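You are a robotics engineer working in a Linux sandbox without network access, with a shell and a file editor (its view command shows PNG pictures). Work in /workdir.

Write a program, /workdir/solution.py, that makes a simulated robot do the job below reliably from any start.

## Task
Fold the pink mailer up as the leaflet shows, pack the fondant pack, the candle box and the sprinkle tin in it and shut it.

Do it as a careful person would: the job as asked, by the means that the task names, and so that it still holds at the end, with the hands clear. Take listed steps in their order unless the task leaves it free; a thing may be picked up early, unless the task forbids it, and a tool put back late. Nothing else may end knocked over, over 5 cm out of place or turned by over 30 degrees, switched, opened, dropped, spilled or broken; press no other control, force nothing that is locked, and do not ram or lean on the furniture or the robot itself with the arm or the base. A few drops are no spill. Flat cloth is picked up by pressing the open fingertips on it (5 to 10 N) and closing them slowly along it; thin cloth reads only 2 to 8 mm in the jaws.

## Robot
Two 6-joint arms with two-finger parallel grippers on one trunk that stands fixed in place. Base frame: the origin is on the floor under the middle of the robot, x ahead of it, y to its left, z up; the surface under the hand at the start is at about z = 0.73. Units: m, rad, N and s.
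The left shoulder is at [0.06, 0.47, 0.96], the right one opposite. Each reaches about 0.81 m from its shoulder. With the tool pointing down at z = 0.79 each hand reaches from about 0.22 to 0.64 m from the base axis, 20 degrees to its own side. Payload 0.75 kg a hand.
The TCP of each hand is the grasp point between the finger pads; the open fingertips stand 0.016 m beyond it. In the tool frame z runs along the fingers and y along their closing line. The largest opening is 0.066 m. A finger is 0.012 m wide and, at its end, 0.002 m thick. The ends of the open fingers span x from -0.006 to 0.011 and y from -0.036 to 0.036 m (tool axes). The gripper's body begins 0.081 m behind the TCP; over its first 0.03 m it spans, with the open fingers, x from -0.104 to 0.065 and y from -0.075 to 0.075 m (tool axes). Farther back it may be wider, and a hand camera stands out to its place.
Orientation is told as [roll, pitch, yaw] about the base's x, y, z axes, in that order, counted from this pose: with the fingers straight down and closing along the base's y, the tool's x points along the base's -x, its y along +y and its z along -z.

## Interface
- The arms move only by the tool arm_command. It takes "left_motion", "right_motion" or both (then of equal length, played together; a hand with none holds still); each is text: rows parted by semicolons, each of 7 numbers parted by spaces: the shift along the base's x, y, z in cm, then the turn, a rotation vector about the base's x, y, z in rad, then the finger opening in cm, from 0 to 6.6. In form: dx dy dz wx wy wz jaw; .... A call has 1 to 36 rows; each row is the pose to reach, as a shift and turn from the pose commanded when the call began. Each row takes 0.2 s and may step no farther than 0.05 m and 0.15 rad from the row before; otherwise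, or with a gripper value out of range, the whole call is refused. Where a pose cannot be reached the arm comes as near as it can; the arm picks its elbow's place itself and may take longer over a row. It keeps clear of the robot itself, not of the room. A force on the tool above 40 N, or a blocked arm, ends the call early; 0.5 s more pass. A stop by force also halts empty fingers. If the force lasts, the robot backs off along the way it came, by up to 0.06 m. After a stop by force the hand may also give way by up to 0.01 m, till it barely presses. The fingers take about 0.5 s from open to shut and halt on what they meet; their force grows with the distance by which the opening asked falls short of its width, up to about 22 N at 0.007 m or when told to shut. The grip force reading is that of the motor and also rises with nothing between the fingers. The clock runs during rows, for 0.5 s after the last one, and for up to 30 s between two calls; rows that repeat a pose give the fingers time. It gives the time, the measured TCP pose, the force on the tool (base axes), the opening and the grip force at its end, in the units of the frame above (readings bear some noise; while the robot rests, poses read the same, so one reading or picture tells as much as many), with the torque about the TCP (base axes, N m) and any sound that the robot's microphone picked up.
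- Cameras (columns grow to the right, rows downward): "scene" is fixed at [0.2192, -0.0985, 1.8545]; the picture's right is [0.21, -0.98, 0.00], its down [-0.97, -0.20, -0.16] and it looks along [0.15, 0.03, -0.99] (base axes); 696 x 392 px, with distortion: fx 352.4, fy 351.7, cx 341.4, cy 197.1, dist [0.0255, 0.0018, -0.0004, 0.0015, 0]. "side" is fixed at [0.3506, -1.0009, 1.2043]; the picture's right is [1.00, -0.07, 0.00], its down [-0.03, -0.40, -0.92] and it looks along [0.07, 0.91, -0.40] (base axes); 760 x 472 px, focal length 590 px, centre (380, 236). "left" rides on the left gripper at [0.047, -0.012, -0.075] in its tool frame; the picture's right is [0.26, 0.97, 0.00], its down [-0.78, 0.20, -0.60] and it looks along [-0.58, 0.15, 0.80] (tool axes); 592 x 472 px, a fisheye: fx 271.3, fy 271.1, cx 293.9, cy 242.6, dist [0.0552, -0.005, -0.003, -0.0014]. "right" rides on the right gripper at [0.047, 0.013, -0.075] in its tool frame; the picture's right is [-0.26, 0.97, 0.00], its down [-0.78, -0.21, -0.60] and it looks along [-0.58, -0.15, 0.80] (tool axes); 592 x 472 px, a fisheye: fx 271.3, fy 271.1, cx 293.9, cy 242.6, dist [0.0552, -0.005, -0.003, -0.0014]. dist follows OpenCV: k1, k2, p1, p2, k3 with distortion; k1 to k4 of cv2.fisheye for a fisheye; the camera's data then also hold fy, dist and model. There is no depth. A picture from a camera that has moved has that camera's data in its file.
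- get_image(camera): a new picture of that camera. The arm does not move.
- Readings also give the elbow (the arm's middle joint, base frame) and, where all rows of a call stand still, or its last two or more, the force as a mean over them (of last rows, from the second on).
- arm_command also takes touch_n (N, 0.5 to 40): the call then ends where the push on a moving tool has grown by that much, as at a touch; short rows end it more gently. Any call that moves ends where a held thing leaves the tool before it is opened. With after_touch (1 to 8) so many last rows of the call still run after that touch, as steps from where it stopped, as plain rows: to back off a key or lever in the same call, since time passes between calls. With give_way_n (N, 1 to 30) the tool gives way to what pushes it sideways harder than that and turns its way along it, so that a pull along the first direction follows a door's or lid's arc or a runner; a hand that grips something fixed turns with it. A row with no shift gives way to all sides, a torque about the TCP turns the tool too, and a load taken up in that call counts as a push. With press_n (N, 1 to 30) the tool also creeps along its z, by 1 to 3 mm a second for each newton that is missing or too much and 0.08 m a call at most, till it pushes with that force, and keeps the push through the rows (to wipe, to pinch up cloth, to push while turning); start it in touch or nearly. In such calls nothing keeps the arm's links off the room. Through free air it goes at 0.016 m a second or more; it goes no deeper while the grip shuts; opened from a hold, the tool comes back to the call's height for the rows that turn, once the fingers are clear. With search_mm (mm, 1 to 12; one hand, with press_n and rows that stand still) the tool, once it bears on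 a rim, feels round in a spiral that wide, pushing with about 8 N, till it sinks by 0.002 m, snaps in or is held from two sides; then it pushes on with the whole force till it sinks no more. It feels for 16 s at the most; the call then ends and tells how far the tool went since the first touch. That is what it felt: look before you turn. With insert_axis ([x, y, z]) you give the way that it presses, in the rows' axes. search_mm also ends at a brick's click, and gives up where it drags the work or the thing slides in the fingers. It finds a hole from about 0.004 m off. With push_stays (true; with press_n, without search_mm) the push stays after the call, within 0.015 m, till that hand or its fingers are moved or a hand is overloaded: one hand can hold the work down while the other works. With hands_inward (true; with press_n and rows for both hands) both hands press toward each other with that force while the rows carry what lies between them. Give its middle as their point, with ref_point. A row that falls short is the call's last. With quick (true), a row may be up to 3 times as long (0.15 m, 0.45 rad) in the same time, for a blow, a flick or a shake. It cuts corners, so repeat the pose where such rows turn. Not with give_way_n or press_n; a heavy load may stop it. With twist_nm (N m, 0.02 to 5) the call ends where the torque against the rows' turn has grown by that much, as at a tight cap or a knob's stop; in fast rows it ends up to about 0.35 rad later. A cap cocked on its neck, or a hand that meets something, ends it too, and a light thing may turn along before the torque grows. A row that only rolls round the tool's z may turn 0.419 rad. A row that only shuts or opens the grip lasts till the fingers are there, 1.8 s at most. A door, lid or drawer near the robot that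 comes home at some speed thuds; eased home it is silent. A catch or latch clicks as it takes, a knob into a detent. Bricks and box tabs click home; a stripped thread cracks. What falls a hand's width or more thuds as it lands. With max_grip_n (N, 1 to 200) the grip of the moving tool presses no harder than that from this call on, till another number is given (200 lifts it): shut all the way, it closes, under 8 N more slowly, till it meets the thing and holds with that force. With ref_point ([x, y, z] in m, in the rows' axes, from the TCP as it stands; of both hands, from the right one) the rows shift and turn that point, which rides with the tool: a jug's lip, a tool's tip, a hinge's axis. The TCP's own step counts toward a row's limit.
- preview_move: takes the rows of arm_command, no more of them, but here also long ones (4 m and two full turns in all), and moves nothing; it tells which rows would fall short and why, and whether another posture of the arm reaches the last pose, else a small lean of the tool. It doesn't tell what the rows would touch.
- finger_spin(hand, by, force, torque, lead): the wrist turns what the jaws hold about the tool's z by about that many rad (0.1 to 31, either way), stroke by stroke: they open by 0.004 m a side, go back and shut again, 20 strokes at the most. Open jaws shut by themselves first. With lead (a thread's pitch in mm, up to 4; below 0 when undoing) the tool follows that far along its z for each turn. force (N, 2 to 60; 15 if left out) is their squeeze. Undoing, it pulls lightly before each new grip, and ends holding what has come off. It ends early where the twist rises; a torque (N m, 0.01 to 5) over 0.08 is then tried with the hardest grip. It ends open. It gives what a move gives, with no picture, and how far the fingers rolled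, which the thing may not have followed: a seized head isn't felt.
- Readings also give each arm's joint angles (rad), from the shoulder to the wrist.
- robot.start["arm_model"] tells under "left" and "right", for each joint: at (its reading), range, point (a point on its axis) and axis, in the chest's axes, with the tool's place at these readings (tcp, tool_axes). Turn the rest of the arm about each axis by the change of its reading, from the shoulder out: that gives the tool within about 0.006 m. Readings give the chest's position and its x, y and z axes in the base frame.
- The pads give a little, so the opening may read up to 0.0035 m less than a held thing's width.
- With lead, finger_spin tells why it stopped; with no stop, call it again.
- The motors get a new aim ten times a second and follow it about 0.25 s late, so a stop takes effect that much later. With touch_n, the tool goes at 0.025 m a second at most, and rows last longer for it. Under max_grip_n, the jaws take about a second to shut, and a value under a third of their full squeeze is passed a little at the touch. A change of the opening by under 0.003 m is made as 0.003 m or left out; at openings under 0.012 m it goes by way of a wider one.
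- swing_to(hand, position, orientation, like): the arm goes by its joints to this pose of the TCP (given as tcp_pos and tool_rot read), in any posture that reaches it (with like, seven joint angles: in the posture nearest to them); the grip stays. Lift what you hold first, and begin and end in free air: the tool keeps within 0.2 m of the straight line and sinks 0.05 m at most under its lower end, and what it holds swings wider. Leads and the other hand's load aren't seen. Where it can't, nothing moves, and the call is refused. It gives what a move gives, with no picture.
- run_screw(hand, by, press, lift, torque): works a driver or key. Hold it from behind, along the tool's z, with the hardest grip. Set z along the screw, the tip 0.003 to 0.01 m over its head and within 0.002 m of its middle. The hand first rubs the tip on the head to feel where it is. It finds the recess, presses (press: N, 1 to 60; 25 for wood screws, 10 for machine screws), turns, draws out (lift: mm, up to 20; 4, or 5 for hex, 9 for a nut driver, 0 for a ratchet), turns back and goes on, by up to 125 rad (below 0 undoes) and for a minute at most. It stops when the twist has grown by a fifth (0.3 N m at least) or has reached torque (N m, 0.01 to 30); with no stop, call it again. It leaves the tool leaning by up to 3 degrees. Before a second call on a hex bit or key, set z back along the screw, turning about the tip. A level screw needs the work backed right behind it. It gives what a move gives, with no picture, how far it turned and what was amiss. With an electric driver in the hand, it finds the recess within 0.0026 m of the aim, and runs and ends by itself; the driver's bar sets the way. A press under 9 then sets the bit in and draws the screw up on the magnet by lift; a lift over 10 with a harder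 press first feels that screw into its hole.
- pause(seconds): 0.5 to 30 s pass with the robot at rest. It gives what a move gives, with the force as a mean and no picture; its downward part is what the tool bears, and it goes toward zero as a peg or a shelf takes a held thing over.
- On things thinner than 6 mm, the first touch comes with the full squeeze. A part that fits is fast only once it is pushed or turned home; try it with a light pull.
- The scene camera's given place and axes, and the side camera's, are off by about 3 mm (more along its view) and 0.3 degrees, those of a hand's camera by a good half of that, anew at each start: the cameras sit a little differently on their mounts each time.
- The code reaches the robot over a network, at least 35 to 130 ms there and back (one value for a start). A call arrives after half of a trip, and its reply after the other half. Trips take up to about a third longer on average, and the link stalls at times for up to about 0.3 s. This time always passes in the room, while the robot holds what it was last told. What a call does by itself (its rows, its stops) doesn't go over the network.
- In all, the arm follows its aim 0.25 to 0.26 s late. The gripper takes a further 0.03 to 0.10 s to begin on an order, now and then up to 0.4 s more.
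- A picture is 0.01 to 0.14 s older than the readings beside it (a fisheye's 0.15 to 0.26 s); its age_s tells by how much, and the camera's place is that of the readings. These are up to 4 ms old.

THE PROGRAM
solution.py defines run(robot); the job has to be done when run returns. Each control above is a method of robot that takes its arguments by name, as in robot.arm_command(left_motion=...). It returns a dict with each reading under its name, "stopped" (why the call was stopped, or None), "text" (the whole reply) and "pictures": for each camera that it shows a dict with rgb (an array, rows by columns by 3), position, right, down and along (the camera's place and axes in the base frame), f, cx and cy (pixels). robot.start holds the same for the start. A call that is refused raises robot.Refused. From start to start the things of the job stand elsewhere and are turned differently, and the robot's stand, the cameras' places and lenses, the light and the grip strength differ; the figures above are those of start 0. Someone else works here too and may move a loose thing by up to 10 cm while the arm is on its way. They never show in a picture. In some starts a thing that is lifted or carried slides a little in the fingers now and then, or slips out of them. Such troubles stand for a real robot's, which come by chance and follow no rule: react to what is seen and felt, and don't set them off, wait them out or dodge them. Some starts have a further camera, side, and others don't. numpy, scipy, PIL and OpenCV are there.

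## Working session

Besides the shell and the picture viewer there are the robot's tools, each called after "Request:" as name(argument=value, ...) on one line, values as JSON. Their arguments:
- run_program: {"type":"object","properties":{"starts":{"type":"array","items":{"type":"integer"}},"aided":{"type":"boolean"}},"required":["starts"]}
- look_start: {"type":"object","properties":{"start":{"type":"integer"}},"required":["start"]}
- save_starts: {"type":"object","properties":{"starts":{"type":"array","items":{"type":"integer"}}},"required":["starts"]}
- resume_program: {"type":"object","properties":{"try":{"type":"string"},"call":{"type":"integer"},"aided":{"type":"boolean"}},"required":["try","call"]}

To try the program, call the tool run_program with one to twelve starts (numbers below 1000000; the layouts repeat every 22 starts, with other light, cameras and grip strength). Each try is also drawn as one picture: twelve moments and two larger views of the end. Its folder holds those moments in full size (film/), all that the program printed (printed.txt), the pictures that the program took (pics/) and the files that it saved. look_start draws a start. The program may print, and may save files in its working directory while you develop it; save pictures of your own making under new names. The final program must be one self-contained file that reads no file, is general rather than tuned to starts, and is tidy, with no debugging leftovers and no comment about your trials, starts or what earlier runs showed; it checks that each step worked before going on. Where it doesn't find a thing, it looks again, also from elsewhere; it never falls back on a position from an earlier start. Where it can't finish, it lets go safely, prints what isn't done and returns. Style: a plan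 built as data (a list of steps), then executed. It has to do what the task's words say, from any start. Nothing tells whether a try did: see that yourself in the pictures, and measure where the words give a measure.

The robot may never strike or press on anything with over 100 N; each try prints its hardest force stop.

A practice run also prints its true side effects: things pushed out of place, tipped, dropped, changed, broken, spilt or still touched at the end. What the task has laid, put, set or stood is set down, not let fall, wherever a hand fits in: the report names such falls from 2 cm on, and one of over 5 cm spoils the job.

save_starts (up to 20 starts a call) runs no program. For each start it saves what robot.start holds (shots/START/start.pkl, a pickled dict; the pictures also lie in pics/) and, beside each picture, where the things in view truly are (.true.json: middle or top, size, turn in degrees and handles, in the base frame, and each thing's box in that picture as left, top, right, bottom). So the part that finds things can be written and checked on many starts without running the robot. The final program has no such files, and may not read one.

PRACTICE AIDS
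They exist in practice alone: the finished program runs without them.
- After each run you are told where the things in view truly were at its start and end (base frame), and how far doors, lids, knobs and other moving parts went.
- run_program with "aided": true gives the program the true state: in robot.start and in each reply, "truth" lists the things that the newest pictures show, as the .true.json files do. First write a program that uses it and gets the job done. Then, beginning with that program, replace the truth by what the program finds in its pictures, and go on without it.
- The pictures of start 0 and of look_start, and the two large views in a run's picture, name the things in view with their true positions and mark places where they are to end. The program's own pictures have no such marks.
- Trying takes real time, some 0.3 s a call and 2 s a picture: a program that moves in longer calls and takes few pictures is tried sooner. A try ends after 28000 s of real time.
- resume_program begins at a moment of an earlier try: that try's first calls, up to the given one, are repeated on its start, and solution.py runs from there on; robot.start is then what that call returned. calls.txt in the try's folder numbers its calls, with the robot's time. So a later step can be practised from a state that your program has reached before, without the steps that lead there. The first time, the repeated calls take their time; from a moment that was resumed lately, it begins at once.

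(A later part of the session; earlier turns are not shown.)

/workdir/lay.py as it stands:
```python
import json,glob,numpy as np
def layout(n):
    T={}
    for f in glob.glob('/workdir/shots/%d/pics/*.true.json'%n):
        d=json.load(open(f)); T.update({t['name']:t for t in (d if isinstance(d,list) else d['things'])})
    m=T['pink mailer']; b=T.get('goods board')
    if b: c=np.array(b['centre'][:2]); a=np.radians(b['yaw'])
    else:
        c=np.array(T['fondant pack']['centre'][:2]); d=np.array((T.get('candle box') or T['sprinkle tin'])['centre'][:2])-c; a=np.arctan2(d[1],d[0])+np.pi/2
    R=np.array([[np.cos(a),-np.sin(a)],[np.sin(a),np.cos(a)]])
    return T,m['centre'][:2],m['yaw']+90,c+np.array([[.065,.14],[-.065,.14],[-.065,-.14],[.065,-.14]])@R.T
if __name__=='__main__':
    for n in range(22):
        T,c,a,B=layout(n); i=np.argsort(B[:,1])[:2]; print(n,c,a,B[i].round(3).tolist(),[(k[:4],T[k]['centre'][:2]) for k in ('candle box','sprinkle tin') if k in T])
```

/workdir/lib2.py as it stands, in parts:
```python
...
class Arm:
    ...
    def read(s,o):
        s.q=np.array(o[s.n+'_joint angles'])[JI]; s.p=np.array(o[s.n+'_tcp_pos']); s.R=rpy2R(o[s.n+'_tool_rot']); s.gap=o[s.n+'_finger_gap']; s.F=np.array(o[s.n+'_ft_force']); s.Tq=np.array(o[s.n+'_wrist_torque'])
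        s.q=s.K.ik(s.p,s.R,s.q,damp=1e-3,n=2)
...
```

View /workdir/v/a.png

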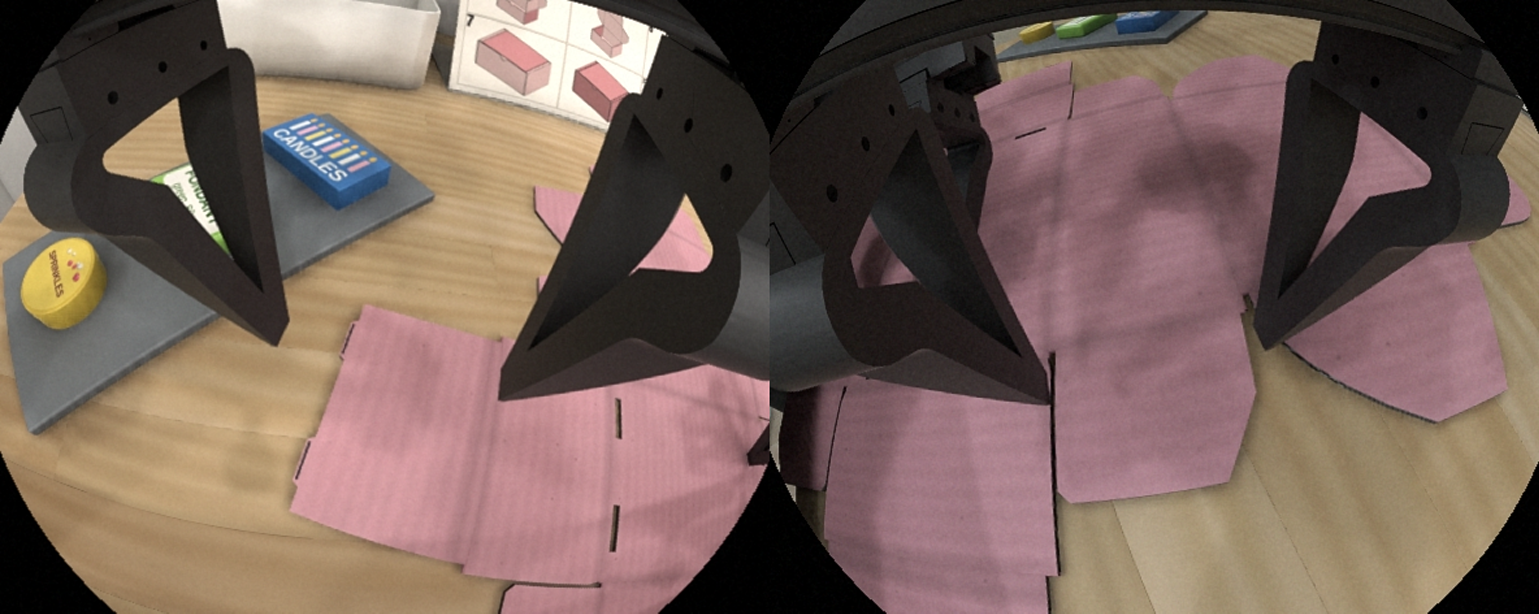

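```bash
mkdir -p /workdir/src && cd /workdir/src && cat > p1.py <<'EOF'
"""Folds the pink mailer up, packs the three goods in it and shuts it.

Places on the mailer are given in its own frame: u towards the lid, v to its left, w up from the table.
"""
import math
from collections import namedtuple

import cv2
import numpy as np
from scipy.ndimage import map_coordinates
from scipy.spatial.transform import Rotation

DEG = math.pi / 180
TABLE = 0.730
HALF = 0.0014                                   # half the card's thickness
OPEN = 0.066
TIP = np.array([0.0037, 0, 0.016])              # midway between the fingertips, in the tool frame
DOWN = np.diag([-1.0, 1, -1])
U, V, W = np.eye(3)
ZERO = np.zeros(3)
HANDS = ('left', 'right')


class Failed(Exception):
    """A step could not be brought about."""


# ---------------------------------------------------------------- geometry

def vec(*values):
    return np.array(values, float)


def unit(v):
    return np.asarray(v, float) / np.linalg.norm(v)


def cos_sin(degrees):
    return math.cos(degrees * DEG), math.sin(degrees * DEG)


def turn(axis, angle):
    """The rotation about a unit axis."""
    k = np.array([[0, -axis[2], axis[1]], [axis[2], 0, -axis[0]], [-axis[1], axis[0], 0]])
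    return np.eye(3) + math.sin(angle) * k + (1 - math.cos(angle)) * k @ k


def from_rotvec(v):
    return Rotation.from_rotvec(v).as_matrix()


def to_rotvec(rot):
    return Rotation.from_matrix(rot).as_rotvec()


def nearest_rotation(columns):
    a, _, b = np.linalg.svd(np.array(columns, float).T)
    return a @ b


def lean(towards, degrees):
    """The direction that leans from the vertical towards a level one."""
    c, s = cos_sin(degrees)
    return c * W + s * unit(towards)


def tool_axes(wrist, eye):
    """The tool's orientation with the wrist, and the camera, to these sides of the fingertips."""
    z = -unit(wrist)
    x = unit(eye - z * (eye @ z))
    return np.c_[x, np.cross(z, x), z]


# ---------------------------------------------------------------- the blank

def blank_panels():
    """Name: (parent, a point of the crease, its axis, outline), as the blank lies flat."""
    def box(u0, u1, v0, v1):
        return [(u0, v0), (u1, v0), (u1, v1), (u0, v1)]

    def corner(v, first):
        return [(0.292 + 0.022 * c, v + 0.022 * s) for c, s in (cos_sin(first + 30 * k) for k in range(4))]

    ear = np.array([(.0625, .09), (.0625, .141), (.066, .145), (.114, .145), (.128, .12), (.1305, .09)])
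    wing = np.array([(.135, .082), (.139, .102), (.148, .117), (.162, .131), (.183, .146), (.218, .146), (.24, .082)])
    inner = np.array([(-.0565, .173), (.0565, .173), (.054, .2445), (-.054, .2445)])
    tuck = [(.2467, -.078)] + corner(-.056, -90) + corner(.056, 0) + [(.2467, .078)]
    panels = {'base': (None, ZERO, V, box(-.059, .059, -.093, .093)),
              'front': ('base', -.059 * U, V, box(-.132, -.059, -.09, .09)),
              'back': ('base', .059 * U, -V, box(.059, .132, -.09, .09)),
              'lid': ('back', .132 * U, -V, box(.132, .2467, -.082, .082)),
              'tuck': ('lid', .2467 * U, -V, tuck)}
    for side, s in (('left', 1), ('right', -1)):
        panels.update({
            side + ' front ear': ('front', s * .09 * V, s * U, ear * (-1, s)),
            side + ' back ear': ('back', s * .09 * V, s * U, ear * (1, s)),
            side + ' wing': ('lid', s * .082 * V, s * U, wing * (1, s)),
            side + ' outer': ('base', s * .093 * V, s * U, box(-.0598, .0598, s * .093, s * .1663)),
            side + ' top': (side + ' outer', s * .1663 * V, s * U, box(-.0565, .0565, s * .1663, s * .173)),
            side + ' inner': (side + ' top', s * .173 * V, s * U, inner * (1, s))})
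    return panels


class Blank:
    """The blank as jointed slabs. Its state is x, y, z, yaw, pitch, roll and the angle of each crease."""

    def __init__(self):
        self.panels = blank_panels()
        self.names = list(self.panels)
        self.index = {name: 5 + k for k, name in enumerate(self.names) if k}
        self.size = 5 + len(self.names)
        self.moved_by = np.zeros((len(self.names), self.size))
        self.planes = np.tile([0, 0, 1, HALF], (len(self.names), 12, 1))
        self.planes[:, 1, 2] = -1
        self.plane_is_cut = np.zeros((len(self.names), 12), bool)
        samples = []
        for k, (name, (parent, _, _, outline)) in enumerate(self.panels.items()):
            self.moved_by[k, :6] = 1
            if parent:
                self.moved_by[k] = self.moved_by[self.names.index(parent)]
                self.moved_by[k, 5 + k] = 1
            creases = [(p, axis) for n, (owner, p, axis, _) in self.panels.items() if owner and name in (n, owner)]
            corners = np.c_[np.array(outline), np.zeros(len(outline))]
            for e, (a, b) in enumerate(zip(corners, np.roll(corners, -1, 0))):
                out = np.cross(unit(b - a), W)
                out *= np.sign(out @ (a - corners.mean(0)))
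                cut = all(np.linalg.norm(np.cross((a + b) / 2 - p, axis)) > 1e-4 for p, axis in creases)
                self.planes[k, 2 + e] = *out, out @ a
                self.plane_is_cut[k, 2 + e] = cut
                count = max(1, int(np.linalg.norm(b - a) / 0.004))
                for point in a + (b - a) * (np.arange(count)[:, None] + 0.5) / count:
                    if not (point[0] < -.13 and abs(point[1]) < .012):      # the thumb notch
                        samples.append((k, point, out))
        self.owner, self.points, self.outward = (np.array(column) for column in zip(*samples))

    def place(self, x):
        """Each panel's rotation and shift, and the twist (axis, shift at the origin) of each state variable."""
        rot, origin = np.eye(3), x[:3]
        twists = [np.r_[ZERO, axis] for axis in np.eye(3)]
        for axis, angle in zip((W, V, U), x[3:6]):
            twists.append(np.r_[rot @ axis, np.cross(origin, rot @ axis)])
            rot = rot @ turn(axis, angle)
        rots, shifts = [rot], [origin]
        for name in self.names[1:]:
            parent, point, axis, _ = self.panels[name]
            rot, shift = rots[self.names.index(parent)], shifts[self.names.index(parent)]
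            fold = turn(axis, x[self.index[name]])
            twists.append(np.r_[rot @ axis, np.cross(rot @ point + shift, rot @ axis)])
            rots.append(rot @ fold)
            shifts.append(shift + rot @ (point - fold @ point))
        return np.array(rots), np.array(shifts), np.array(twists)

    def cast(self, rots, shifts, origin, rays):
        """How far each ray goes till it meets the card, and whether it meets a pink face there."""
        depth, pink = np.full(len(rays), np.inf), np.zeros(len(rays), bool)
        for planes, is_cut, rot, shift in zip(self.planes, self.plane_is_cut, rots, shifts):
            slope = rays @ (rot @ planes[:, :3].T) + 1e-12
            reach = (planes[:, 3] - planes[:, :3] @ ((origin - shift) @ rot)) / slope
            entries = np.where(slope < 0, reach, -np.inf)
            entry = entries.max(1)
            hit = (entry > 0) & (entry < np.where(slope > 0, reach, np.inf).min(1)) & (entry < depth)
            depth[hit], pink[hit] = entry[hit], ~is_cut[entries[hit].argmax(1)]
        return depth, pink


BLANK = Blank()


# ---------------------------------------------------------------- the arms

class Chain:
    """The kinematics of one arm."""
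    JOINTS = [0, 1, 3, 4, 5, 6]

    def __init__(self, model, chest):
        self.home, self.points, self.axes, self.limits = (
            np.array(model[key], float)[self.JOINTS] for key in ('at', 'point', 'axis', 'range'))
        self.points += chest
        self.axes /= np.linalg.norm(self.axes, axis=1)[:, None]
        self.tcp, self.rot = np.array(model['tcp']) + chest, nearest_rotation(model['tool_axes'])

    def joints(self, q):
        """The TCP, the tool's axes, and each joint's point and axis."""
        rot, shift, points, axes = np.eye(3), ZERO, [], []
        for point, axis, angle in zip(self.points, self.axes, q - self.home):
            points.append(rot @ point + shift)
            axes.append(rot @ axis)
            step = turn(axis, angle)
            rot, shift = rot @ step, shift + rot @ (point - step @ point)
        return rot @ self.tcp + shift, rot @ self.rot, np.array(points), np.array(axes)

    def forward(self, q):
        return self.joints(q)[:2]

    def jacobian(self, q):
        tcp, rot, points, axes = self.joints(q)
        return tcp, rot, np.vstack([np.cross(axes, tcp - points).T, axes.T])

    def inverse(self, tcp, rot, q, damping=1e-5, steps=40):
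        q = np.array(q, float)
        for _ in range(steps):
            now, rot_now, jac = self.jacobian(q)
            error = np.r_[tcp - now, to_rotvec(rot @ rot_now.T)]
            if np.abs(error).max() < 1e-5:
                break
            step = jac.T @ np.linalg.solve(jac @ jac.T + damping * np.eye(6), error)
            q += step * min(1, 0.4 / np.abs(step).max())
        return q

    def posture(self, tcp, rot):
        """Joint angles for a pose, elbow up and wrist bent forward; None if it is out of reach."""
        wrist = tcp - 0.2 * rot[:, 2] - self.points[1]
        ahead = self.points[4] - self.points[1]
        waist = self.home[0] + math.atan2(wrist[1], wrist[0]) - math.atan2(ahead[1], ahead[0])
        for roll in (0, 2, -2):
            q = self.inverse(tcp, rot, [waist, 0.4, 1.3, 0, 1.3, waist + roll], 1e-4, 80)
            if q[4] < 0:
                q[3:] = q[3] + math.pi, -q[4], q[5] + math.pi
            q = self.inverse(tcp, rot, (q + math.pi) % (2 * math.pi) - math.pi)
            within = np.all(q > self.limits[:, 0]) and np.all(q < self.limits[:, 1])
            if within and np.linalg.norm(self.forward(q)[0] - tcp) < 1e-3:
                return q
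        return None
EOF
cat > p2.py <<'EOF'


# ---------------------------------------------------------------- seeing

class View:
    """One picture, with what is needed to match the blank to it."""

    def __init__(self, camera, picture, arm=None):
        self.camera, self.picture, self.rgb = camera, picture, picture['rgb']
        self.rot = nearest_rotation([picture[key] for key in ('right', 'down', 'along')])
        self.position = np.array(picture['position'], float)
        self.chain = arm and arm.chain
        if arm:                                 # a hand's camera is kept in the tool frame
            self.q = arm.q.copy()
            self.rot, self.position = arm.rot.T @ self.rot, arm.rot.T @ (self.position - arm.tcp)
        colour = cv2.GaussianBlur(self.rgb.astype(np.float32), (0, 0), 0.7) + 4
        self.light = colour.mean(2)
        self.pinkness = (colour[..., 0] + colour[..., 2] - 2 * colour[..., 1]) / (3 * self.light)
        pink = (self.pinkness > 0.09) & (self.light > 60)
        level = np.percentile(self.light[pink], 75) if pink.sum() > 200 else 150
        dark = cv2.morphologyEx((self.light < 0.42 * level).astype(np.uint8), cv2.MORPH_OPEN, np.ones((7, 7), np.uint8))
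        self.hidden = cv2.dilate(dark, np.ones((5, 5), np.uint8))

    def pixels(self, local):
        """Where points given in the camera's frame show."""
        p = self.picture
        x, y, z = np.moveaxis(local, -1, 0)
        if p.get('model') == 'fisheye':
            r = np.hypot(x, y) + 1e-12
            angle = np.arctan2(r, z)
            scale = angle * np.polyval([*p['dist'][::-1], 1], np.minimum(angle, 1.3) ** 2) / r
            a, b = scale * x, scale * y
        else:
            a, b = x / z, y / z
            if 'dist' in p:
                k1, k2, p1, p2, k3 = p['dist']
                r2 = a * a + b * b
                scale = np.polyval([k3, k2, k1, 1], r2)
                a, b = (a * scale + 2 * p1 * a * b + p2 * (r2 + 2 * a * a),
                        b * scale + p1 * (r2 + 2 * b * b) + 2 * p2 * a * b)
        return np.stack([p['f'] * a + p['cx'], p.get('fy', p['f']) * b + p['cy']], -1)

    def rays(self, pixels):
        """The unit rays through pixels, in the camera's frame."""
        p = self.picture
        guess = (pixels - (p['cx'], p['cy'])) / p['f']
        for _ in range(6):
            r = np.linalg.norm(guess, axis=-1, keepdims=True) + 1e-12
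            angle = r if p.get('model') == 'fisheye' else np.arctan(r)
            rays = np.concatenate([guess / r * np.sin(angle), np.cos(angle)], -1)
            guess = guess + 0.9 * (pixels - self.pixels(rays)) / p['f']
        return rays

    def sample(self, image, pixels, outside):
        return map_coordinates(image, [pixels[..., 1], pixels[..., 0]], order=1, cval=outside, output=np.float32)


class Tracker:
    """A Kalman filter over the blank's state, the arms' joint offsets and the cameras' mounting errors."""

    def __init__(self):
        n = BLANK.size
        self.offsets = {'left': slice(n, n + 6), 'right': slice(n + 6, n + 12)}
        self.mounts = {name: slice(n + 12 + 6 * k, n + 18 + 6 * k) for k, name in enumerate((*HANDS, 'scene'))}
        self.x = np.zeros(n + 30)
        self.x[2] = TABLE + HALF
        self.cov = np.diag(np.r_[.02, .02, 2e-4, .1, 2e-3, 2e-3, [3e-3] * (n - 6), ([.015] * 3 + [.04] * 3) * 2,
                                 ([.0015] * 3 + [.003] * 3) * 2, [.003, .003, .006], [.005] * 3] ** 2)

    def angle(self, panel):
        return self.x[BLANK.index[panel]] / DEG

    def doubt(self, panel):
        return math.sqrt(self.cov[BLANK.index[panel], BLANK.index[panel]]) / DEG

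    def reset(self, i, value, spread):
        self.x[i], self.cov[i], self.cov[:, i] = value, 0, 0
        self.cov[i, i] = spread ** 2

    def expect(self, panel, degrees, spread):
        self.reset(BLANK.index[panel], degrees * DEG, spread * DEG)

    def loosen(self, shift=0.0, yaw=0.0, panels=(), degrees=0.0):
        """Allows for the blank's having slid, turned or bent by about that much."""
        self.cov[[0, 1, 3], [0, 1, 3]] += vec(shift, shift, yaw * DEG) ** 2
        for panel in panels:
            self.cov[BLANK.index[panel], BLANK.index[panel]] += (degrees * DEG) ** 2

    def arm_moved(self, hand):
        self.cov[self.offsets[hand], self.offsets[hand]] += np.eye(6) * 0.003 ** 2

    def camera(self, view, x=None):
        """The camera's true axes and place, and the twist that each state variable gives it."""
        x = self.x if x is None else x
        twists, origin, frame = np.zeros((len(x), 6)), ZERO, np.eye(3)
        if view.chain:
            origin, frame, points, axes = view.chain.joints(view.q + x[self.offsets[view.camera]])
            twists[self.offsets[view.camera]] = np.c_[axes, np.cross(points, axes)]
        error = x[self.mounts[view.camera]]
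        position = origin + frame @ (view.position + error[:3])
        twists[self.mounts[view.camera]] = np.block([[0 * frame, frame.T], [frame.T, np.cross(position, frame.T)]])
        return frame @ from_rotvec(error[3:]) @ view.rot, position, twists

    def outline(self, view, x):
        """The pixels where pink should end, the outward direction there, and how the state moves them along it."""
        rots, shifts, twists = BLANK.place(x)
        cam, origin, cam_twists = self.camera(view, x)
        rot = rots[BLANK.owner]
        points = np.einsum('nij,nj->ni', rot, BLANK.points) + shifts[BLANK.owner]
        outward, face = np.einsum('nij,nj->ni', rot, BLANK.outward), rot[:, :, 2]
        points += face * HALF * np.sign(np.sum(face * (origin - points), 1))[:, None]
        local = (points - origin) @ cam
        pixels = view.pixels(local)
        slope = np.stack([view.pixels(local + 1e-5 * axis) - pixels for axis in cam], -1) / 1e-5
        along = np.einsum('nij,nj->ni', slope, np.cross(face, outward))
        normal = along[:, ::-1] * (1, -1) / np.linalg.norm(along, axis=1, keepdims=True)
        normal *= np.sign(np.einsum('ni,nij,nj->n', normal, slope, outward))[:, None]
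        size = view.rgb.shape[1::-1]
        ids = np.flatnonzero((local[:, 2] > 0.02) & np.all((pixels > 4) & (pixels < np.array(size) - 5), 1))
        probes = np.concatenate([pixels[ids] + k * normal[ids] for k in (-2.5, -0.4, 1, 2.5)])
        depth, pink = (a.reshape(4, -1) for a in BLANK.cast(rots, shifts, origin, view.rays(probes) @ cam.T))
        in_sight = depth[1] > np.linalg.norm(local[ids], axis=1) - 0.008
        ids = ids[in_sight & pink[0] & pink[1] & ~pink[2] & ~pink[3]]
        gradient = np.einsum('ni,nij->nj', normal[ids], slope[ids])
        lever = np.c_[np.cross(points[ids], gradient), gradient]
        jac = -lever @ cam_twists.T
        jac[:, :BLANK.size] = lever @ twists.T * BLANK.moved_by[BLANK.owner[ids]]
        return pixels[ids], normal[ids], jac, BLANK.owner[ids]

    def match(self, view, x, share):
        """Seeks the edge of the pink near each outline pixel: how far off it is, and how far it was sought."""
        pixels, normal, jac, owner = self.outline(view, x)
        span = np.clip(2.5 * share * np.sqrt(np.sum(jac @ self.cov * jac, 1)), 3, 40)
        steps = np.arange(-2 * int(span.max(initial=3)) - 4, 2 * int(span.max(initial=3)) + 5) / 2
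        line = pixels[:, None] + steps[:, None] * normal[:, None]
        pink, hidden = view.sample(view.pinkness, line, 0), view.sample(view.hidden, line, 1) > 0
        drop, steep = pink[:, :-8] - pink[:, 8:], pink[:, 3:-5] - pink[:, 5:-3]
        steps = steps[4:-4]
        good = (drop > 0.05) & (pink[:, :-8] > 0.07) & ~hidden[:, :-8] & ~hidden[:, 8:] & (abs(steps) <= span[:, None])
        score = good * (drop + 2 * steep) * (1 - 0.3 * (steps / span[:, None]) ** 2)
        shown = ~hidden[:, hidden.shape[1] // 2]
        return np.where(score.max(1) > 0, steps[score.argmax(1)], np.nan), span, jac, owner, shown

    def update(self, *views):
        """Fits the state to pictures. Gives the count of outline points that should show, and of those that fit."""
        prior, x = np.linalg.inv(self.cov), self.x.copy()
        for share in (1, 0.7, 0.5, 0.3, 0.2, 0.1, 0.05, 0):
            off, span, jac, owner, shown = (np.concatenate(a) for a in zip(*(self.match(v, x, share) for v in views)))
            found = ~np.isnan(off)
            step = np.zeros(len(x))
            for _ in range(4):
                scale = span[found] / 3
                weight = 1 / (1 + ((off[found] - jac[found] @ step) / scale) ** 2) ** 2 / (4 * scale)
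                info = prior + jac[found].T * weight @ jac[found]
                step = np.linalg.solve(info, jac[found].T @ (weight * off[found]) + prior @ (self.x - x))
            x += step
        self.x, self.cov = x, np.linalg.inv(info)
        return (np.bincount(owner[chosen], minlength=len(BLANK.names)) for chosen in (shown, shown & (abs(off) < 1.6)))

    def search(self, view):
        """Finds the blank anywhere on the table, folded as it is known to be. Gives how well it fits (0 to 1)."""
        cam, origin, _ = self.camera(view)
        cell = 0.005
        grid = np.stack(np.meshgrid(np.arange(-.15, .95, cell), np.arange(-.85, .55, cell), [TABLE], indexing='ij'), -1)[:, :, 0]
        pixels = view.pixels((grid - origin) @ cam)
        vote = np.where(view.sample(view.pinkness, pixels, 0) > 0.06, 1, -1) * (view.sample(view.hidden, pixels, 1) == 0)
        best = (-np.inf, None)
        for yaw in np.arange(-90, 91, 3) * DEG:
            x = self.x.copy()
            x[3] = yaw
            rots, shifts, _ = BLANK.place(x)
            shape = np.zeros((141, 141), np.uint8)
            for (_, _, _, outline), rot, shift in zip(BLANK.panels.values(), rots, shifts):
                rays = np.array(outline) @ rot[:, :2].T + shift - origin
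                flat = (origin + rays * (TABLE - origin[2]) / rays[:, 2:] - x[:3])[:, 1::-1]
                cv2.fillConvexPoly(shape, np.round(flat / cell + 70).astype(np.int32), 1)
            rim = cv2.dilate(shape, np.ones((9, 9), np.uint8))
            scores = cv2.matchTemplate(vote.astype(np.float32), 2 * shape.astype(np.float32) - rim, cv2.TM_CCORR) / rim.sum()
            row, column = np.unravel_index(scores.argmax(), scores.shape)
            best = max(best, (scores.max(), (*grid[row + 70, column + 70, :2], yaw)))
        for i, value, spread in zip((0, 1, 3), best[1], (0.01, 0.01, 4 * DEG)):
            self.reset(i, value, spread)
        return best[0]
EOF
cd .. && cat > off.py <<'EOF'
"""offline helpers"""
import pickle,json,glob,time,sys,types
exec(open('/workdir/src/p1.py').read()); exec(open('/workdir/src/p2.py').read())
np.set_printoptions(precision=1,suppress=True,linewidth=200)
def armof(o,h,model):
    a=types.SimpleNamespace(chain=Chain(model[h],vec(0,0,.96)),tcp=np.array(o[h+'_tcp_pos']),rot=Rotation.from_euler('xyz',o[h+'_tool_rot']).as_matrix()@DOWN)
    a.q=a.chain.inverse(a.tcp,a.rot,np.array(o[h+'_joint angles'])[Chain.JOINTS],1e-3,2); return a
def draw(t,v,k=2,x=None):
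    px,n,j,own=t.outline(v,t.x if x is None else x); im=(255*(v.rgb[:,:,::-1]/255.)**.75).astype(np.uint8); im[v.hidden>0]//=2
    im=cv2.resize(im,None,fx=k,fy=k,interpolation=cv2.INTER_CUBIC)
    for p in px: cv2.circle(im,tuple(np.round((p+.5)*k-.5).astype(int)),1,(0,255,0),-1)
    return cv2.rotate(im,cv2.ROTATE_180) if v.chain else im
EOF
cat > t1.py <<'EOF'
from off import *
from lay import layout
for n in range(24):
    s=pickle.load(open('shots/%d/start.pkl'%n,'rb')); T,c,a,B=layout(n); t=Tracker(); t0=time.time()
    v=View('scene',s['pictures']['scene']); q=t.search(v); e0=np.r_[(t.x[:2]-c)*1000,t.x[3]/DEG-a]; t1=time.time(); sh,ok=t.update(v); t2=time.time(); e1=np.r_[(t.x[:2]-c)*1000,t.x[3]/DEG-a]; r=''
    for h in HANDS:
        w=View(h,s['pictures'][h],armof(s,h,s['arm_model'])); s2,o2=t.update(w); r+=' %s %d/%d'%(h[0],o2.sum(),s2.sum())
    print(n,'%.2f'%q,e0,e1,ok.sum(),sh.sum(),r,np.r_[(t.x[:2]-c)*1000,t.x[3]/DEG-a],'%.1fs %.1fs'%(t1-t0,t2-t1))
EOF
python3 t1.py
```

```text
0 0.82 [-4.  0. -1.] [-3.   0.2 -0.1] 352 370  l 171/176 r 351/358 [-3.9  2.  -0.1] 0.2s 0.2s
1 0.73 [ -5. -13.   1.] [ -2.1 -11.3   0.4] 359 371  l 112/118 r 369/380 [-1.4 -4.8  0.4] 0.2s 0.2s
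2 0.64 [ 2.  2. -1.] [ 1.6  3.5 -0.2] 268 345  l 118/120 r 317/327 [-0.1  0.7 -0.2] 0.2s 0.2s
3 0.68 [-6.  8. -1.] [-6.   7.7  0.2] 355 361  l 143/155 r 326/337 [1.6 5.  0.4] 0.2s 0.2s
4 0.66 [ 4.  0. -1.] [3.7 1.1 0.2] 307 359  l 154/159 r 371/386 [1.8 1.2 0.3] 0.2s 0.2s
5 0.70 [ 3. -1.  0.] [ 1.6 -0.3 -0. ] 394 404  l 142/145 r 365/372 [0.6 3.9 0. ] 0.2s 0.2s
6 0.80 [ 1. -3. -1.] [ 2.  -1.2 -0. ] 335 347  l 155/158 r 307/321 [4.  1.1 0.1] 0.2s 0.2s
7 0.56 [-1.  7. -1.] [-0.9  3.5  0.1] 262 271  l 92/94 r 278/287 [-3.4  2.8  0.2] 0.2s 0.2s
8 0.76 [ 4. -3.  1.] [ 6.3  0.3 -0.3] 313 320  l 261/265 r 379/386 [ 4.8 -1.5 -0.3] 0.2s 0.2s
9 0.66 [ -3. -12.   2.] [-1.8 -6.5  0.2] 249 265  l 162/166 r 351/359 [-0.8 -1.7  0.2] 0.2s 0.2s
10 0.63 [2. 0. 1.] [ 1.   2.4 -0. ] 220 253  l 204/209 r 307/320 [-0.2  3.2 -0.1] 0.2s 0.2s
11 0.72 [ 5. -1.  0.] [3.2 1.5 0.6] 338 348  l 73/75 r 365/373 [ 1.  -1.9  0.4] 0.2s 0.2s
12 0.77 [ 4. -4. -0.] [ 4.9 -2.9  0.5] 355 368  l 152/155 r 409/417 [0.9 0.6 0.6] 0.2s 0.2s
13 0.92 [ 3. -2.  1.] [-0.3  0.7  0.3] 427 435  l 199/203 r 292/301 [-1.   1.1  0.3] 0.2s 0.2s
14 0.72 [  5. -10.   0.] [ 6.2 -8.6  0.2] 265 328  l 166/172 r 314/326 [ 1.7 -2.9  0.3] 0.2s 0.2s
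15 0.86 [ 6.  6. -1.] [3.8 2.4 0.6] 369 380  l 71/76 r 384/393 [ 2.3 -0.3  0.5] 0.2s 0.2s
16 0.65 [-5. -4.  0.] [-4.9 -0.6 -0.4] 304 331  l 141/143 r 290/305 [-6.4  1.4 -0.3] 0.2s 0.2s
17 0.69 [ 1.  4. -1.] [2.6 3.  0.2] 373 399  l 134/138 r 378/387 [5.4 0.5 0.2] 0.2s 0.2s
18 0.56 [ 1.  3. -1.] [ 4.3  1.7 -0. ] 268 399  l 122/126 r 291/300 [ 0.1 -0.5 -0. ] 0.2s 0.2s
19 0.76 [ 1. -4.  1.] [ 1.9 -1.1  0.2] 317 341  l 114/124 r 361/374 [1.8 0.8 0.1] 0.2s 0.2s
20 0.77 [  2. -10.   1.] [-0.7 -6.5 -0.1] 285 364  l 98/102 r 307/316 [-0.7 -2.6 -0.1] 0.2s 0.2s
21 0.70 [ 5. -4.  0.] [ 4.8 -2.8 -0.1] 273 287  l 113/115 r 345/352 [ 0.6 -3.8  0.1] 0.2s 0.2s
22 0.71 [  1. -10.  -1.] [ 2.7 -7.8 -0.1] 289 298  l 189/191 r 357/365 [-3.3 -1.5 -0.1] 0.2s 0.2s
23 0.62 [-5. -3.  1.] [-2.7  0.   0.2] 356 373  l 137/140 r 339/350 [-1.9  0.8  0.2] 0.2s 0.2s
```

```bash
cd /workdir/src && cat > p3.py <<'EOF'


# ---------------------------------------------------------------- moving

Pose = namedtuple('Pose', 'tip rot jaw push')


def pose(point, wrist, eye, jaw=0.0, push=ZERO, finger=None):
    """A hand's pose. With finger, the fingertip on that side is at the point, otherwise the middle of both."""
    rot = tool_axes(wrist, eye)
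    if finger is not None:
        point = point - rot[:, 1] * np.sign(rot[:, 1] @ finger) * jaw / 2
    return Pose(point, rot, jaw, push)


def between(a, b, count):
    """So many poses from just after a up to b."""
    rotation = to_rotvec(b.rot @ a.rot.T)
    return [Pose(a.tip + f * (b.tip - a.tip), from_rotvec(f * rotation) @ a.rot, a.jaw + f * (b.jaw - a.jaw),
                 a.push + f * (b.push - a.push)) for f in np.arange(1, count + 1) / count]


def apart(a, b):
    return np.linalg.norm(b.tip - a.tip), np.linalg.norm(to_rotvec(b.rot @ a.rot.T))


class Arm:
    """One arm. It is led in true places; its orders make up for the joints' offsets, sag, friction and softness."""
    STIFFNESS = vec(75, 185, 210, 80, 120, 20)

    def __init__(self, name, start, tracker):
        self.name, self.tracker = name, tracker
        self.chain = Chain(start['arm_model'][name], np.array(start['chest position']))
        self.read(start)
        self.jaw = self.gap
        self.rest_on_readings()

    def read(self, reply):
        self.tcp = np.array(reply[self.name + '_tcp_pos'])
        self.rot = Rotation.from_euler('xyz', reply[self.name + '_tool_rot']).as_matrix() @ DOWN
        self.q = self.chain.inverse(self.tcp, self.rot, np.array(reply[self.name + '_joint angles'])[Chain.JOINTS], 1e-3, 2)
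        self.gap, self.force = reply[self.name + '_finger_gap'], np.array(reply[self.name + '_ft_force'])

    def rest_on_readings(self):
        self.order = Pose(self.tcp, self.rot, self.jaw, ZERO)
        self.aim, self.push = self.q.copy(), ZERO
        self.heading, self.bias = np.zeros(6), np.zeros(6)

    @property
    def offsets(self):
        return self.tracker.x[self.tracker.offsets[self.name]]

    def pose_at(self, q):
        tcp, rot = self.chain.forward(q + self.offsets)
        return Pose(tcp + rot @ TIP, rot, self.jaw, self.push)

    def next_order(self, goal):
        q = self.chain.inverse(goal.tip - goal.rot @ TIP, goal.rot, self.aim + self.offsets) - self.offsets
        self.heading = np.clip(self.heading + (q - self.aim) / 0.0015, -1, 1)
        self.aim, self.jaw, self.push = q, goal.jaw, goal.push
        points = self.chain.joints(q)[2]
        reach = np.linalg.norm((points[4] - points[1])[:2])
        friction = vec(.0045, .003 + .02 * reach, .007, .003, .003, .003) * self.heading
        sag = vec(0, -.033 * reach, -.009, 0, 0, 0)
        load = self.chain.jacobian(q)[2].T @ np.r_[goal.push, np.cross(goal.rot @ TIP, goal.push)] / self.STIFFNESS
        return Pose(*self.chain.forward(q + friction + sag + load + self.bias), goal.jaw, ZERO)


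class Rig:
    """The robot, with the tracker that keeps its hands and the blank in one frame."""

    def __init__(self, robot):
        self.robot, self.tracker = robot, Tracker()
        self.arms = {hand: Arm(hand, robot.start, self.tracker) for hand in HANDS}

    def call(self, control, **arguments):
        reply = getattr(self.robot, control)(**arguments)
        if 'left_tcp_pos' in reply:
            for arm in self.arms.values():
                arm.read(reply)
        return reply

    def view(self, camera):
        return View(camera, self.call('get_image', camera=camera)['pictures'][camera], self.arms.get(camera))

    def where(self, hand):
        return self.arms[hand].pose_at(self.arms[hand].q)

    def goal(self, hand):
        return self.arms[hand].pose_at(self.arms[hand].aim)

    def move(self, hand, goals, pace=0.04, stay=0, free=False, **options):
        """Goes through the poses, by pace metres a row. A move through free air also trims the arm's bias."""
        arm, last, orders = self.arms[hand], self.goal(hand), []
        order = arm.order
        for goal in goals:
            shift, angle = apart(last, goal)
            rows = max(shift / pace, angle / 0.13, np.linalg.norm(goal.push - last.push) / 3, 0.5)
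            for step in between(last, goal, math.ceil(rows)):
                previous, order = order, arm.next_order(step)
                shift, angle = apart(previous, order)
                orders += between(previous, order, math.ceil(max(shift / 0.049, angle / 0.148, 0.5)))
            last = goal
        orders += [order] * stay
        text = ''
        while orders:
            rows = []
            while orders and len(rows) < 36 and apart(arm.order, orders[0])[1] < 2.6:
                order = orders.pop(0)
                rows.append(np.r_[100 * (order.tip - arm.order.tip), to_rotvec(order.rot @ arm.order.rot.T),
                                  np.clip(100 * order.jaw, 0, 6.6)])
            motion = ';'.join(' '.join('%.4f' % value for value in row) for row in rows)
            reply = self.call('arm_command', **{hand + '_motion': motion}, **options)
            arm.order, text = order, text + reply['text']
            if reply['stopped'] or 'out of reach' in reply['text']:
                arm.rest_on_readings()
                raise Failed('the %s arm stopped short (%s)' % (hand, reply['stopped'] or 'out of reach'))
        if free:
            arm.bias += 0.8 * np.clip(arm.aim - arm.q, -0.02, 0.02) * abs(arm.heading) * (1, 1, 1, 0, 1, 0)
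        self.tracker.arm_moved(hand)
        return text

    def travel(self, hand, goal):
        """Goes through free air to a pose: the tip in a straight line, the wrist's joints the short way."""
        arm, start = self.arms[hand], self.goal(hand)
        q = arm.chain.posture(goal.tip - goal.rot @ TIP, goal.rot)
        if q is None:
            raise Failed('the %s arm cannot reach %s' % (hand, goal.tip.round(2)))
        change = q - arm.offsets - arm.aim
        count = math.ceil(max(abs(change).max() / 0.25, 1))
        path = [step._replace(rot=arm.pose_at(arm.aim + change * (k + 1) / count).rot, push=ZERO)
                for k, step in enumerate(between(start, goal, count))]
        self.move(hand, path, stay=2, free=True)

    def anchor(self, hand):
        """Makes the arm's commanded pose a known one."""
        arm = self.arms[hand]
        tcp, rot = arm.tcp + 0.01 * W, arm.rot
        self.call('swing_to', hand=hand, position=list(tcp), orientation=list(Rotation.from_matrix(rot @ DOWN).as_euler('xyz')),
                  like=list(np.insert(arm.q, 2, 0)))
        arm.rest_on_readings()
        arm.order = Pose(tcp, rot, arm.jaw, ZERO)
EOF
cat > p4.py <<'EOF'


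# ---------------------------------------------------------------- the job

SIDES = {'left': 1, 'right': -1}
PARKED = {'left': pose(vec(0.27, 0.22, 0.93), W, -U, OPEN), 'right': pose(vec(0.27, -0.5, 0.93), W, -U, OPEN)}


def other(hand):
    return HANDS[1 - HANDS.index(hand)]


def ramp(x, *knots):
    """Linear interpolation through (x, value) knots."""
    return np.interp(x, *zip(*knots))


class Job:
    """The steps of the job. Their poses are in the mailer's frame."""

    def __init__(self, robot):
        self.rig = Rig(robot)
        self.tracker = self.rig.tracker

    def placed(self, p):
        x = self.tracker.x
        rot = turn(W, x[3])
        return Pose(vec(x[0], x[1], TABLE) + rot @ p.tip, rot @ p.rot, p.jaw, rot @ p.push)

    def local(self, p):
        x = self.tracker.x
        rot = turn(W, -x[3])
        return Pose(rot @ (p.tip - vec(x[0], x[1], TABLE)), rot @ p.rot, p.jaw, rot @ p.push)

    def spot(self, panel, u, v, w=0.0, folds=None):
        """Where a point of the flat blank is with the creases as they are, or as given."""
        x = self.tracker.x.copy()
        x[:6] = 0, 0, HALF, 0, 0, 0
        for name, degrees in (folds or {}).items():
            x[BLANK.index[name]] = degrees * DEG
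        rots, shifts, _ = BLANK.place(x)
        k = BLANK.names.index(panel)
        return rots[k] @ vec(u, v, w) + shifts[k]

    def go(self, hand, *poses, **options):
        return self.rig.move(hand, [self.placed(p) for p in poses], **options)

    def travel(self, hand, *poses):
        for p in poses:
            self.rig.travel(hand, self.placed(p))

    def shift(self, hand, by, **options):
        """Lets off any push and moves by so much."""
        p = self.local(self.rig.goal(hand))._replace(push=ZERO)
        self.go(hand, p, p._replace(tip=p.tip + by), **options)

    def park(self, hand):
        self.rig.travel(hand, PARKED[hand])

    def wait(self, seconds):
        self.rig.call('pause', seconds=seconds)

    def look(self, *cameras):
        return self.tracker.update(*(self.rig.view(camera) for camera in cameras))

    # ------------------------------------------------------------ basic moves

    def hold(self, hand, u, v, wrist, eye, jaw=0.05, force=18):
        """Pins the blank to the table under the fingertips."""
        def at(w, push=ZERO):
            return pose(vec(u, v, w), wrist, eye, jaw, push)

        touch = 2 * HALF + 0.005 * math.sqrt(1 - wrist[2] ** 2)
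        self.travel(hand, at(0.1))
        self.look(hand)
        self.go(hand, at(0.02), free=True, stay=1)
        self.go(hand, at(touch), at(touch, -force * W), pace=0.008, stay=1)

    def hold_left_wall(self, u, v):
        self.hold('left', u, v, lean(V, 36), V)

    def let_go(self, hand):
        self.shift(hand, 0.1 * W)

    def meet_edge(self, hand, at, edge, outward, gap=0.006):
        """Sets one fingertip on the table beside an edge and slides it up to the edge. Gives the table's height."""
        start = edge + gap * outward
        self.travel(hand, at(start + 0.07 * W))
        self.look(hand)
        self.go(hand, at(start + 0.012 * W), free=True, stay=2)
        self.look(hand)
        self.go(hand, at(start + 0.004 * W), at(start, -3 * W), pace=0.003, stay=2)
        floor = (self.local(self.rig.where(hand)).tip - at(start).tip)[2] * W
        self.go(hand, at(start + floor), at(edge + floor), pace=0.002, stay=1)
        return floor

    # ------------------------------------------------------------ front and back wall

    def lift_back_wall(self):
        """Lifts the wall by friction on the top edge of its ear, from the gap between the ear and the wing."""
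        def at(point, push=ZERO, degrees=0):
            tilt, jaw = ramp(degrees, (30, 10), (75, -5)), ramp(degrees, (30, OPEN), (75, 0.05))
            return pose(point, lean(outward, tilt), np.cross(outward, W), jaw, push, finger=outward)

        outward = turn(W, -8 * DEG) @ U
        self.hold_left_wall(-0.025, 0.118)
        floor = self.meet_edge('right', at, vec(0.1293, 0.104, 0), unit(vec(0.6, 0.8, 0)), 0.01)
        path = []
        for degrees in (0, 5, 15, 30, 45, 60, 75):
            c, s = cos_sin(degrees)
            push = ramp(degrees, (15, 15), (45, 10), (75, 6)) * vec(-c, 0, -s) + min(degrees / 5, 3) * vec(-s, 0, c)
            point = self.spot('back', 0.1293, 0.104, -HALF, {'back': degrees})
            path.append(self.tag(at(point + floor, push, degrees), back=degrees))
        self.go('right', *path, pace=0.004)
        self.wait(5)
        self.shift('right', vec(-0.005, 0, 0.03), pace=0.01)
        self.tracker.expect('back', 40, 15)
        self.tracker.loosen(0.003, 1.5, ('lid', 'left wing', 'left back ear'), 4)
        self.shift('right', vec(-0.02, -0.12, 0.06), stay=2)
        self.let_go('left')

    def crease_back_wall(self, to):
        """Folds the wall, by its lid, far enough over that it springs back to upright."""
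        def at(degrees, clear=0.0):
            folds = {'back': degrees, 'lid': 0, 'tuck': 0}
            if degrees <= 105:
                point = self.spot('tuck', 0.314, 0.02, 0, folds) + vec(0.011 + clear, 0, -0.02)
            else:
                point = self.spot('tuck', ramp(degrees, (110, 0.294), (145, 0.24)), 0.02, -0.006 - clear, folds)
            return self.tag(pose(point, lean(-U - V, ramp(degrees, (40, 15), (80, 0))), -U), back=degrees)

        self.hold_left_wall(0, 0.205)
        now = self.tracker.angle('back') + 0.7 * self.tracker.angle('lid')
        first = at(now, 0.02)
        self.travel('right', first._replace(tip=vec(0, -0.2, 0.28)), first._replace(tip=first.tip * (1, 1, 0) + 0.29 * W))
        self.go('right', first, *(at(d) for d in np.linspace(now, to + 6, 12)), pace=0.02)
        self.wait(8)
        self.go('right', *(at(d, 0.015) for d in np.linspace(to, 75, 6)), pace=0.03)
        self.tracker.expect('back', 0.59 * to, 6)
        self.tracker.loosen(0.003, 1.5, ('lid', 'tuck'), 3)
        self.shift('right', 0.05 * W)
        self.shift('right', vec(-0.1, -0.2, 0))
        self.let_go('left')

    def lift_front_wall(self):
        def at(point, push=ZERO, degrees=0):
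            return pose(point, lean(-U, 10), V, ramp(degrees, (30, OPEN), (90, 0.03)), push, finger=-U)

        self.hold_left_wall(0.005, 0.118)
        floor = self.meet_edge('right', at, vec(-0.132, 0.06, 0), -U)
        path = []
        for degrees in (0, 5, 15, 30, 45, 60, 75, 90):
            c, s = cos_sin(degrees)
            push = ramp(degrees, (15, 15), (45, 8), (90, 5)) * vec(c, 0, -s) + min(degrees / 5, 3) * vec(s, 0, c)
            point = self.spot('front', -0.132, 0.06, -HALF, {'front': degrees})
            path.append(self.tag(at(point + floor, push, degrees), front=degrees))
        self.go('right', *path, pace=0.004)
        self.shift('right', vec(-0.01, 0, 0.03), pace=0.01)
        self.tracker.expect('front', 45, 15)
        self.tracker.loosen(0.003, 1.5)
        self.shift('right', vec(-0.02, -0.1, 0.03), stay=2)
        self.let_go('left')

    def crease_front_wall(self, to):
        def at(degrees, clear=0.0):
            if degrees <= 100:
                point = self.spot('front', -0.132, 0.04, 0, {'front': degrees}) + vec(-0.008 - clear, 0, -0.015)
            else:
                point = self.spot('front', -0.119, 0.04, -0.006 - clear, {'front': degrees})
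            return self.tag(pose(point, lean(-U, 12), U), front=degrees)

        self.hold_left_wall(0, 0.205)
        now = self.tracker.angle('front')
        first = at(now, 0.012)
        self.travel('right', first._replace(tip=first.tip * (1, 1, 0) + 0.12 * W))
        self.look('right')
        self.go('right', first, *(at(d) for d in np.linspace(now, to, 9)), pace=0.012)
        self.wait(8)
        self.go('right', *(at(d, 0.008) for d in np.linspace(to, 70, 5)), pace=0.02)
        self.tracker.expect('front', 0.59 * to, 6)
        self.tracker.loosen(0.003, 1.5)
        self.shift('right', 0.07 * W)
        self.let_go('left')

    def tag(self, p, **folds):
        return p
EOF
cd .. && cat > chk.py <<'EOF'
"""design checker: ideal execution with clearance checks.  from chk import *; j=Check(cx,cy,a); j.step(); j.report()"""
import pickle,types,sys
from scipy.spatial import cKDTree
for f in ('p1','p2','p3','p4'): exec(compile(open('/workdir/src/%s.py'%f).read(),f,'exec'))
np.set_printoptions(precision=2,suppress=True,linewidth=200)
def _box(x,y,z,d=0.008):
    g=[np.linspace(a,b,max(2,int(abs(b-a)/d)+1)) for a,b in (x,y,z)]; P=np.stack(np.meshgrid(*g,indexing='ij'),-1); m=np.ones(P.shape[:3],bool); m[1:-1,1:-1,1:-1]=0; return P[m]
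PARTS={'rail':_box((-.03,.03),(-.075,.075),(-.111,-.081)),'d405':_box((-.104,-.03),(-.025,.025),(-.13,-.081)),'eye':_box((.03,.065),(-.03,.03),(-.10,-.062)),'wrist':_box((-.03,.03),(-.04,.04),(-.22,-.111))}
def cloud(gap):
    P=[];L=[]
    for s in (1,-1):
        for d in np.arange(0,0.098,0.004):
            e=min(d,.06); t=.002+e*.38
            q=[(x,s*(gap/2+y),.016-d) for x in np.linspace(-.001-min(d*.14+max(0,d-.04)*.5,.025),.0085+e*.31,3+int(d/.008)) for y in (0,t)]; P+=q; L+=['tip' if d<.025 else 'finger']*len(q)
    for k,v in PARTS.items(): P+=list(v); L+=[k]*len(v)
    return np.array(P),np.array(L)
CL={}
TAGS={}
class Stub:
    def __init__(s): s.start=pickle.load(open('/workdir/shots/0/start.pkl','rb'))
class CRig(Rig):
    def call(s,*a,**k): return {'text':'','stopped':None}
    def where(s,h): return s.goal(h)
    def move(s,hand,goals,pace=0.04,stay=0,free=False,**o):
        arm=s.arms[hand]; last=s.goal(hand); f=sys._getframe()
        while f.f_code.co_name in ('move','go','travel','shift','<lambda>','let_go','park'): f=f.f_back
        key='%s:%d %s'%(f.f_code.co_name,f.f_lineno,hand[0]); x=s.tracker.x; self_x=x.copy()
        for g in goals:
            sh,an=apart(last,g); n=math.ceil(max(sh/.015,an/.2,.5)); x0=x.copy(); tag=TAGS.get(id(g.tip),(None,{}))[1]
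            for k,p in enumerate(between(last,g,n)):
                for nm,d in tag.items(): i=BLANK.index[nm]; x[i]=x0[i]+(d*DEG-x0[i])*(k+1)/n
                q0=arm.aim; arm.next_order(p); arm.q=arm.aim; arm.gap=arm.jaw; s.job.check(key,hand,p,tag,abs(arm.aim-q0).max())
            last=g
        return ''
class Check(Job):
    def __init__(s,cx,cy,a,**ang):
        s.rig=CRig(Stub()); s.rig.job=s; s.tracker=s.rig.tracker; s.tracker.x[[0,1,3]]=cx,cy,a*DEG; s.bad={}; s.set(**ang)
        for h,arm in s.rig.arms.items(): p=PARKED[h]; arm.q=arm.aim=arm.chain.posture(p.tip-p.rot@TIP,p.rot)
    def set(s,**ang):
        for k,d in ang.items(): s.tracker.expect(k.replace('_',' '),d,1)
    def tag(s,p,**folds): p=p._replace(tip=p.tip.copy()); TAGS[id(p.tip)]=(p,{k.replace('_',' '):v for k,v in folds.items()}); return p
    def placed(s,p):
        q=Job.placed(s,p)
        if id(p.tip) in TAGS: TAGS[id(q.tip)]=(q,TAGS[id(p.tip)][1])
        return q
    def look(s,*c): return np.ones(17)*50,np.ones(17)*50
    def pts(s,h):
        arm=s.rig.arms[h]; k=round(arm.jaw*200)
        if k not in CL: CL[k]=cloud(k/200)
        p,R,J,_=arm.chain.joints(arm.aim); return CL[k][0]@R.T+p,CL[k][1],np.linspace(J[2],J[4],14),J
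    def check(s,key,h,p,tag,dq):
        b=s.bad.setdefault(key,{}); at=(' @%d'%list(tag.values())[0]) if tag else ''
        def note(k,v):
            if v<b.get(k,(9e9,))[0]: b[k]=(v,at)
        arm=s.rig.arms[h]; q=arm.aim; P,L,F,J=s.pts(h); r=np.linalg.norm(J[4]-J[1]); e=np.linalg.norm(s.rig.goal(h).tip-p.tip)
        if r>.585 or e>1e-3: note('REACH',-(r+e)*1000)
        m=np.minimum(q-arm.chain.limits[:,0],arm.chain.limits[:,1]-q)
        if m.min()<.1: note('LIMIT%d'%m.argmin(),m.min()/DEG)
        if q[4]<.25: note('q5',q[4]/DEG)
        d=np.linalg.norm(np.maximum(np.c_[P[:,0]-.18,np.abs(P[:,2]-.803)-.03],0),axis=1)
        if d.min()<.012: note('plate-'+L[d.argmin()],d.min()*1000)
        body=(L!='tip')&(L!='finger'); d=P[body,2].min()-TABLE
        if d<.012: note('table',d*1000)
        P2,L2,F2,_=s.pts(other(h)); T=cKDTree(P); d,i=T.query(P2,distance_upper_bound=.02)
        if d.min()<.015: note('hands %s-%s'%(L[i[d.argmin()]],L2[d.argmin()]),d.min()*1000)
        d=min(T.query(F2)[0].min(),cKDTree(P2).query(F)[0].min())-.035
        if d<.015: note('forearm',d*1000)
        rots,shifts,_=BLANK.place(s.tracker.x); PP=np.vstack([P,F]); LL=np.r_[L,['forearm']*len(F)]; pad=(LL=='forearm')*.035
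        for nm,pl,R,t in zip(BLANK.names,BLANK.planes,rots,shifts):
            d=(((PP-t)@R)@pl[:,:3].T-pl[:,3]).max(1)-pad; flat=abs(R[2,2])>.99 and t[2]<.74
            d[(LL=='tip')&(flat or any(nm==k or k in nm or (k=='back' and nm in('lid','tuck')) or k[:5] in('left ','right') and k.split()[1] in('inner','outer') and nm.split()[-1] in('inner','outer','top') for k in tag))]=1
            if d.min()<.006: note('%s/%s'%(nm,LL[d.argmin()]),d.min()*1000)
    def report(s):
        for k,b in s.bad.items():
            if b: print(' ',k,'; '.join('%s %.0f%s'%(n,v,at) for n,(v,at) in b.items()))
        s.bad={}
EOF
cat > c1.py <<'EOF'
from chk import *
for c in ((.385,-.265,0),(.385,-.305,10)):
    j=Check(*c); print(c)
    try: j.lift_back_wall(); j.crease_back_wall(144); j.lift_front_wall(); j.crease_front_wall(144)
    except Failed as e: print(e)
    j.report()
EOF
python3 c1.py
```

```text
(0.385, -0.265, 0)
the right arm cannot reach [ 0.67 -0.25  1.02]
  hold:74 l hands d405-d405 9
  hold:76 l LIMIT1 5
  hold:77 l LIMIT1 3
  meet_edge:90 r hands finger-rail 11; hands rail-rail 6
  meet_edge:92 r hands rail-rail 3
  meet_edge:94 r hands rail-rail 5
  lift_back_wall:114 r hands rail-rail 6 @0; hands finger-rail 7 @15; left wing/tip -1 @60; hands rail-d405 1 @75; lid/finger 4 @60; lid/rail -1 @75; tuck/rail -0 @75; left wing/finger -1 @75; hands finger-d405 1 @75
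  lift_back_wall:116 r hands finger-d405 0; lid/rail -1; tuck/rail -1; left back ear/tip -1; left wing/finger -1; lid/finger 5
  lift_back_wall:119 r hands finger-d405 1
  lift_back_wall:120 l LIMIT1 3; hands d405-d405 10
(0.385, -0.305, 10)
the right arm cannot reach [ 0.66 -0.24  1.02]
  hold:74 l REACH -602; LIMIT1 2; hands d405-d405 9
  hold:76 l REACH -601; LIMIT1 -5
  hold:77 l REACH -602; LIMIT1 -7
  meet_edge:88 r hands finger-d405 14
  meet_edge:90 r hands finger-rail 11; hands rail-rail 6
  meet_edge:92 r hands rail-rail 3
  meet_edge:94 r hands rail-rail 5
  lift_back_wall:114 r hands rail-rail 6 @0; hands finger-rail 7 @15; left wing/tip -1 @60; hands rail-d405 1 @75; lid/finger 4 @60; lid/rail -1 @75; tuck/rail -0 @75; left wing/finger -1 @75; hands finger-d405 1 @75
  lift_back_wall:116 r hands finger-d405 0; lid/rail -1; tuck/rail -1; left back ear/tip -1; left wing/finger -1; lid/finger 5
  lift_back_wall:119 r hands finger-d405 1
  lift_back_wall:120 l REACH -602; LIMIT1 -7; hands d405-d405 10
```

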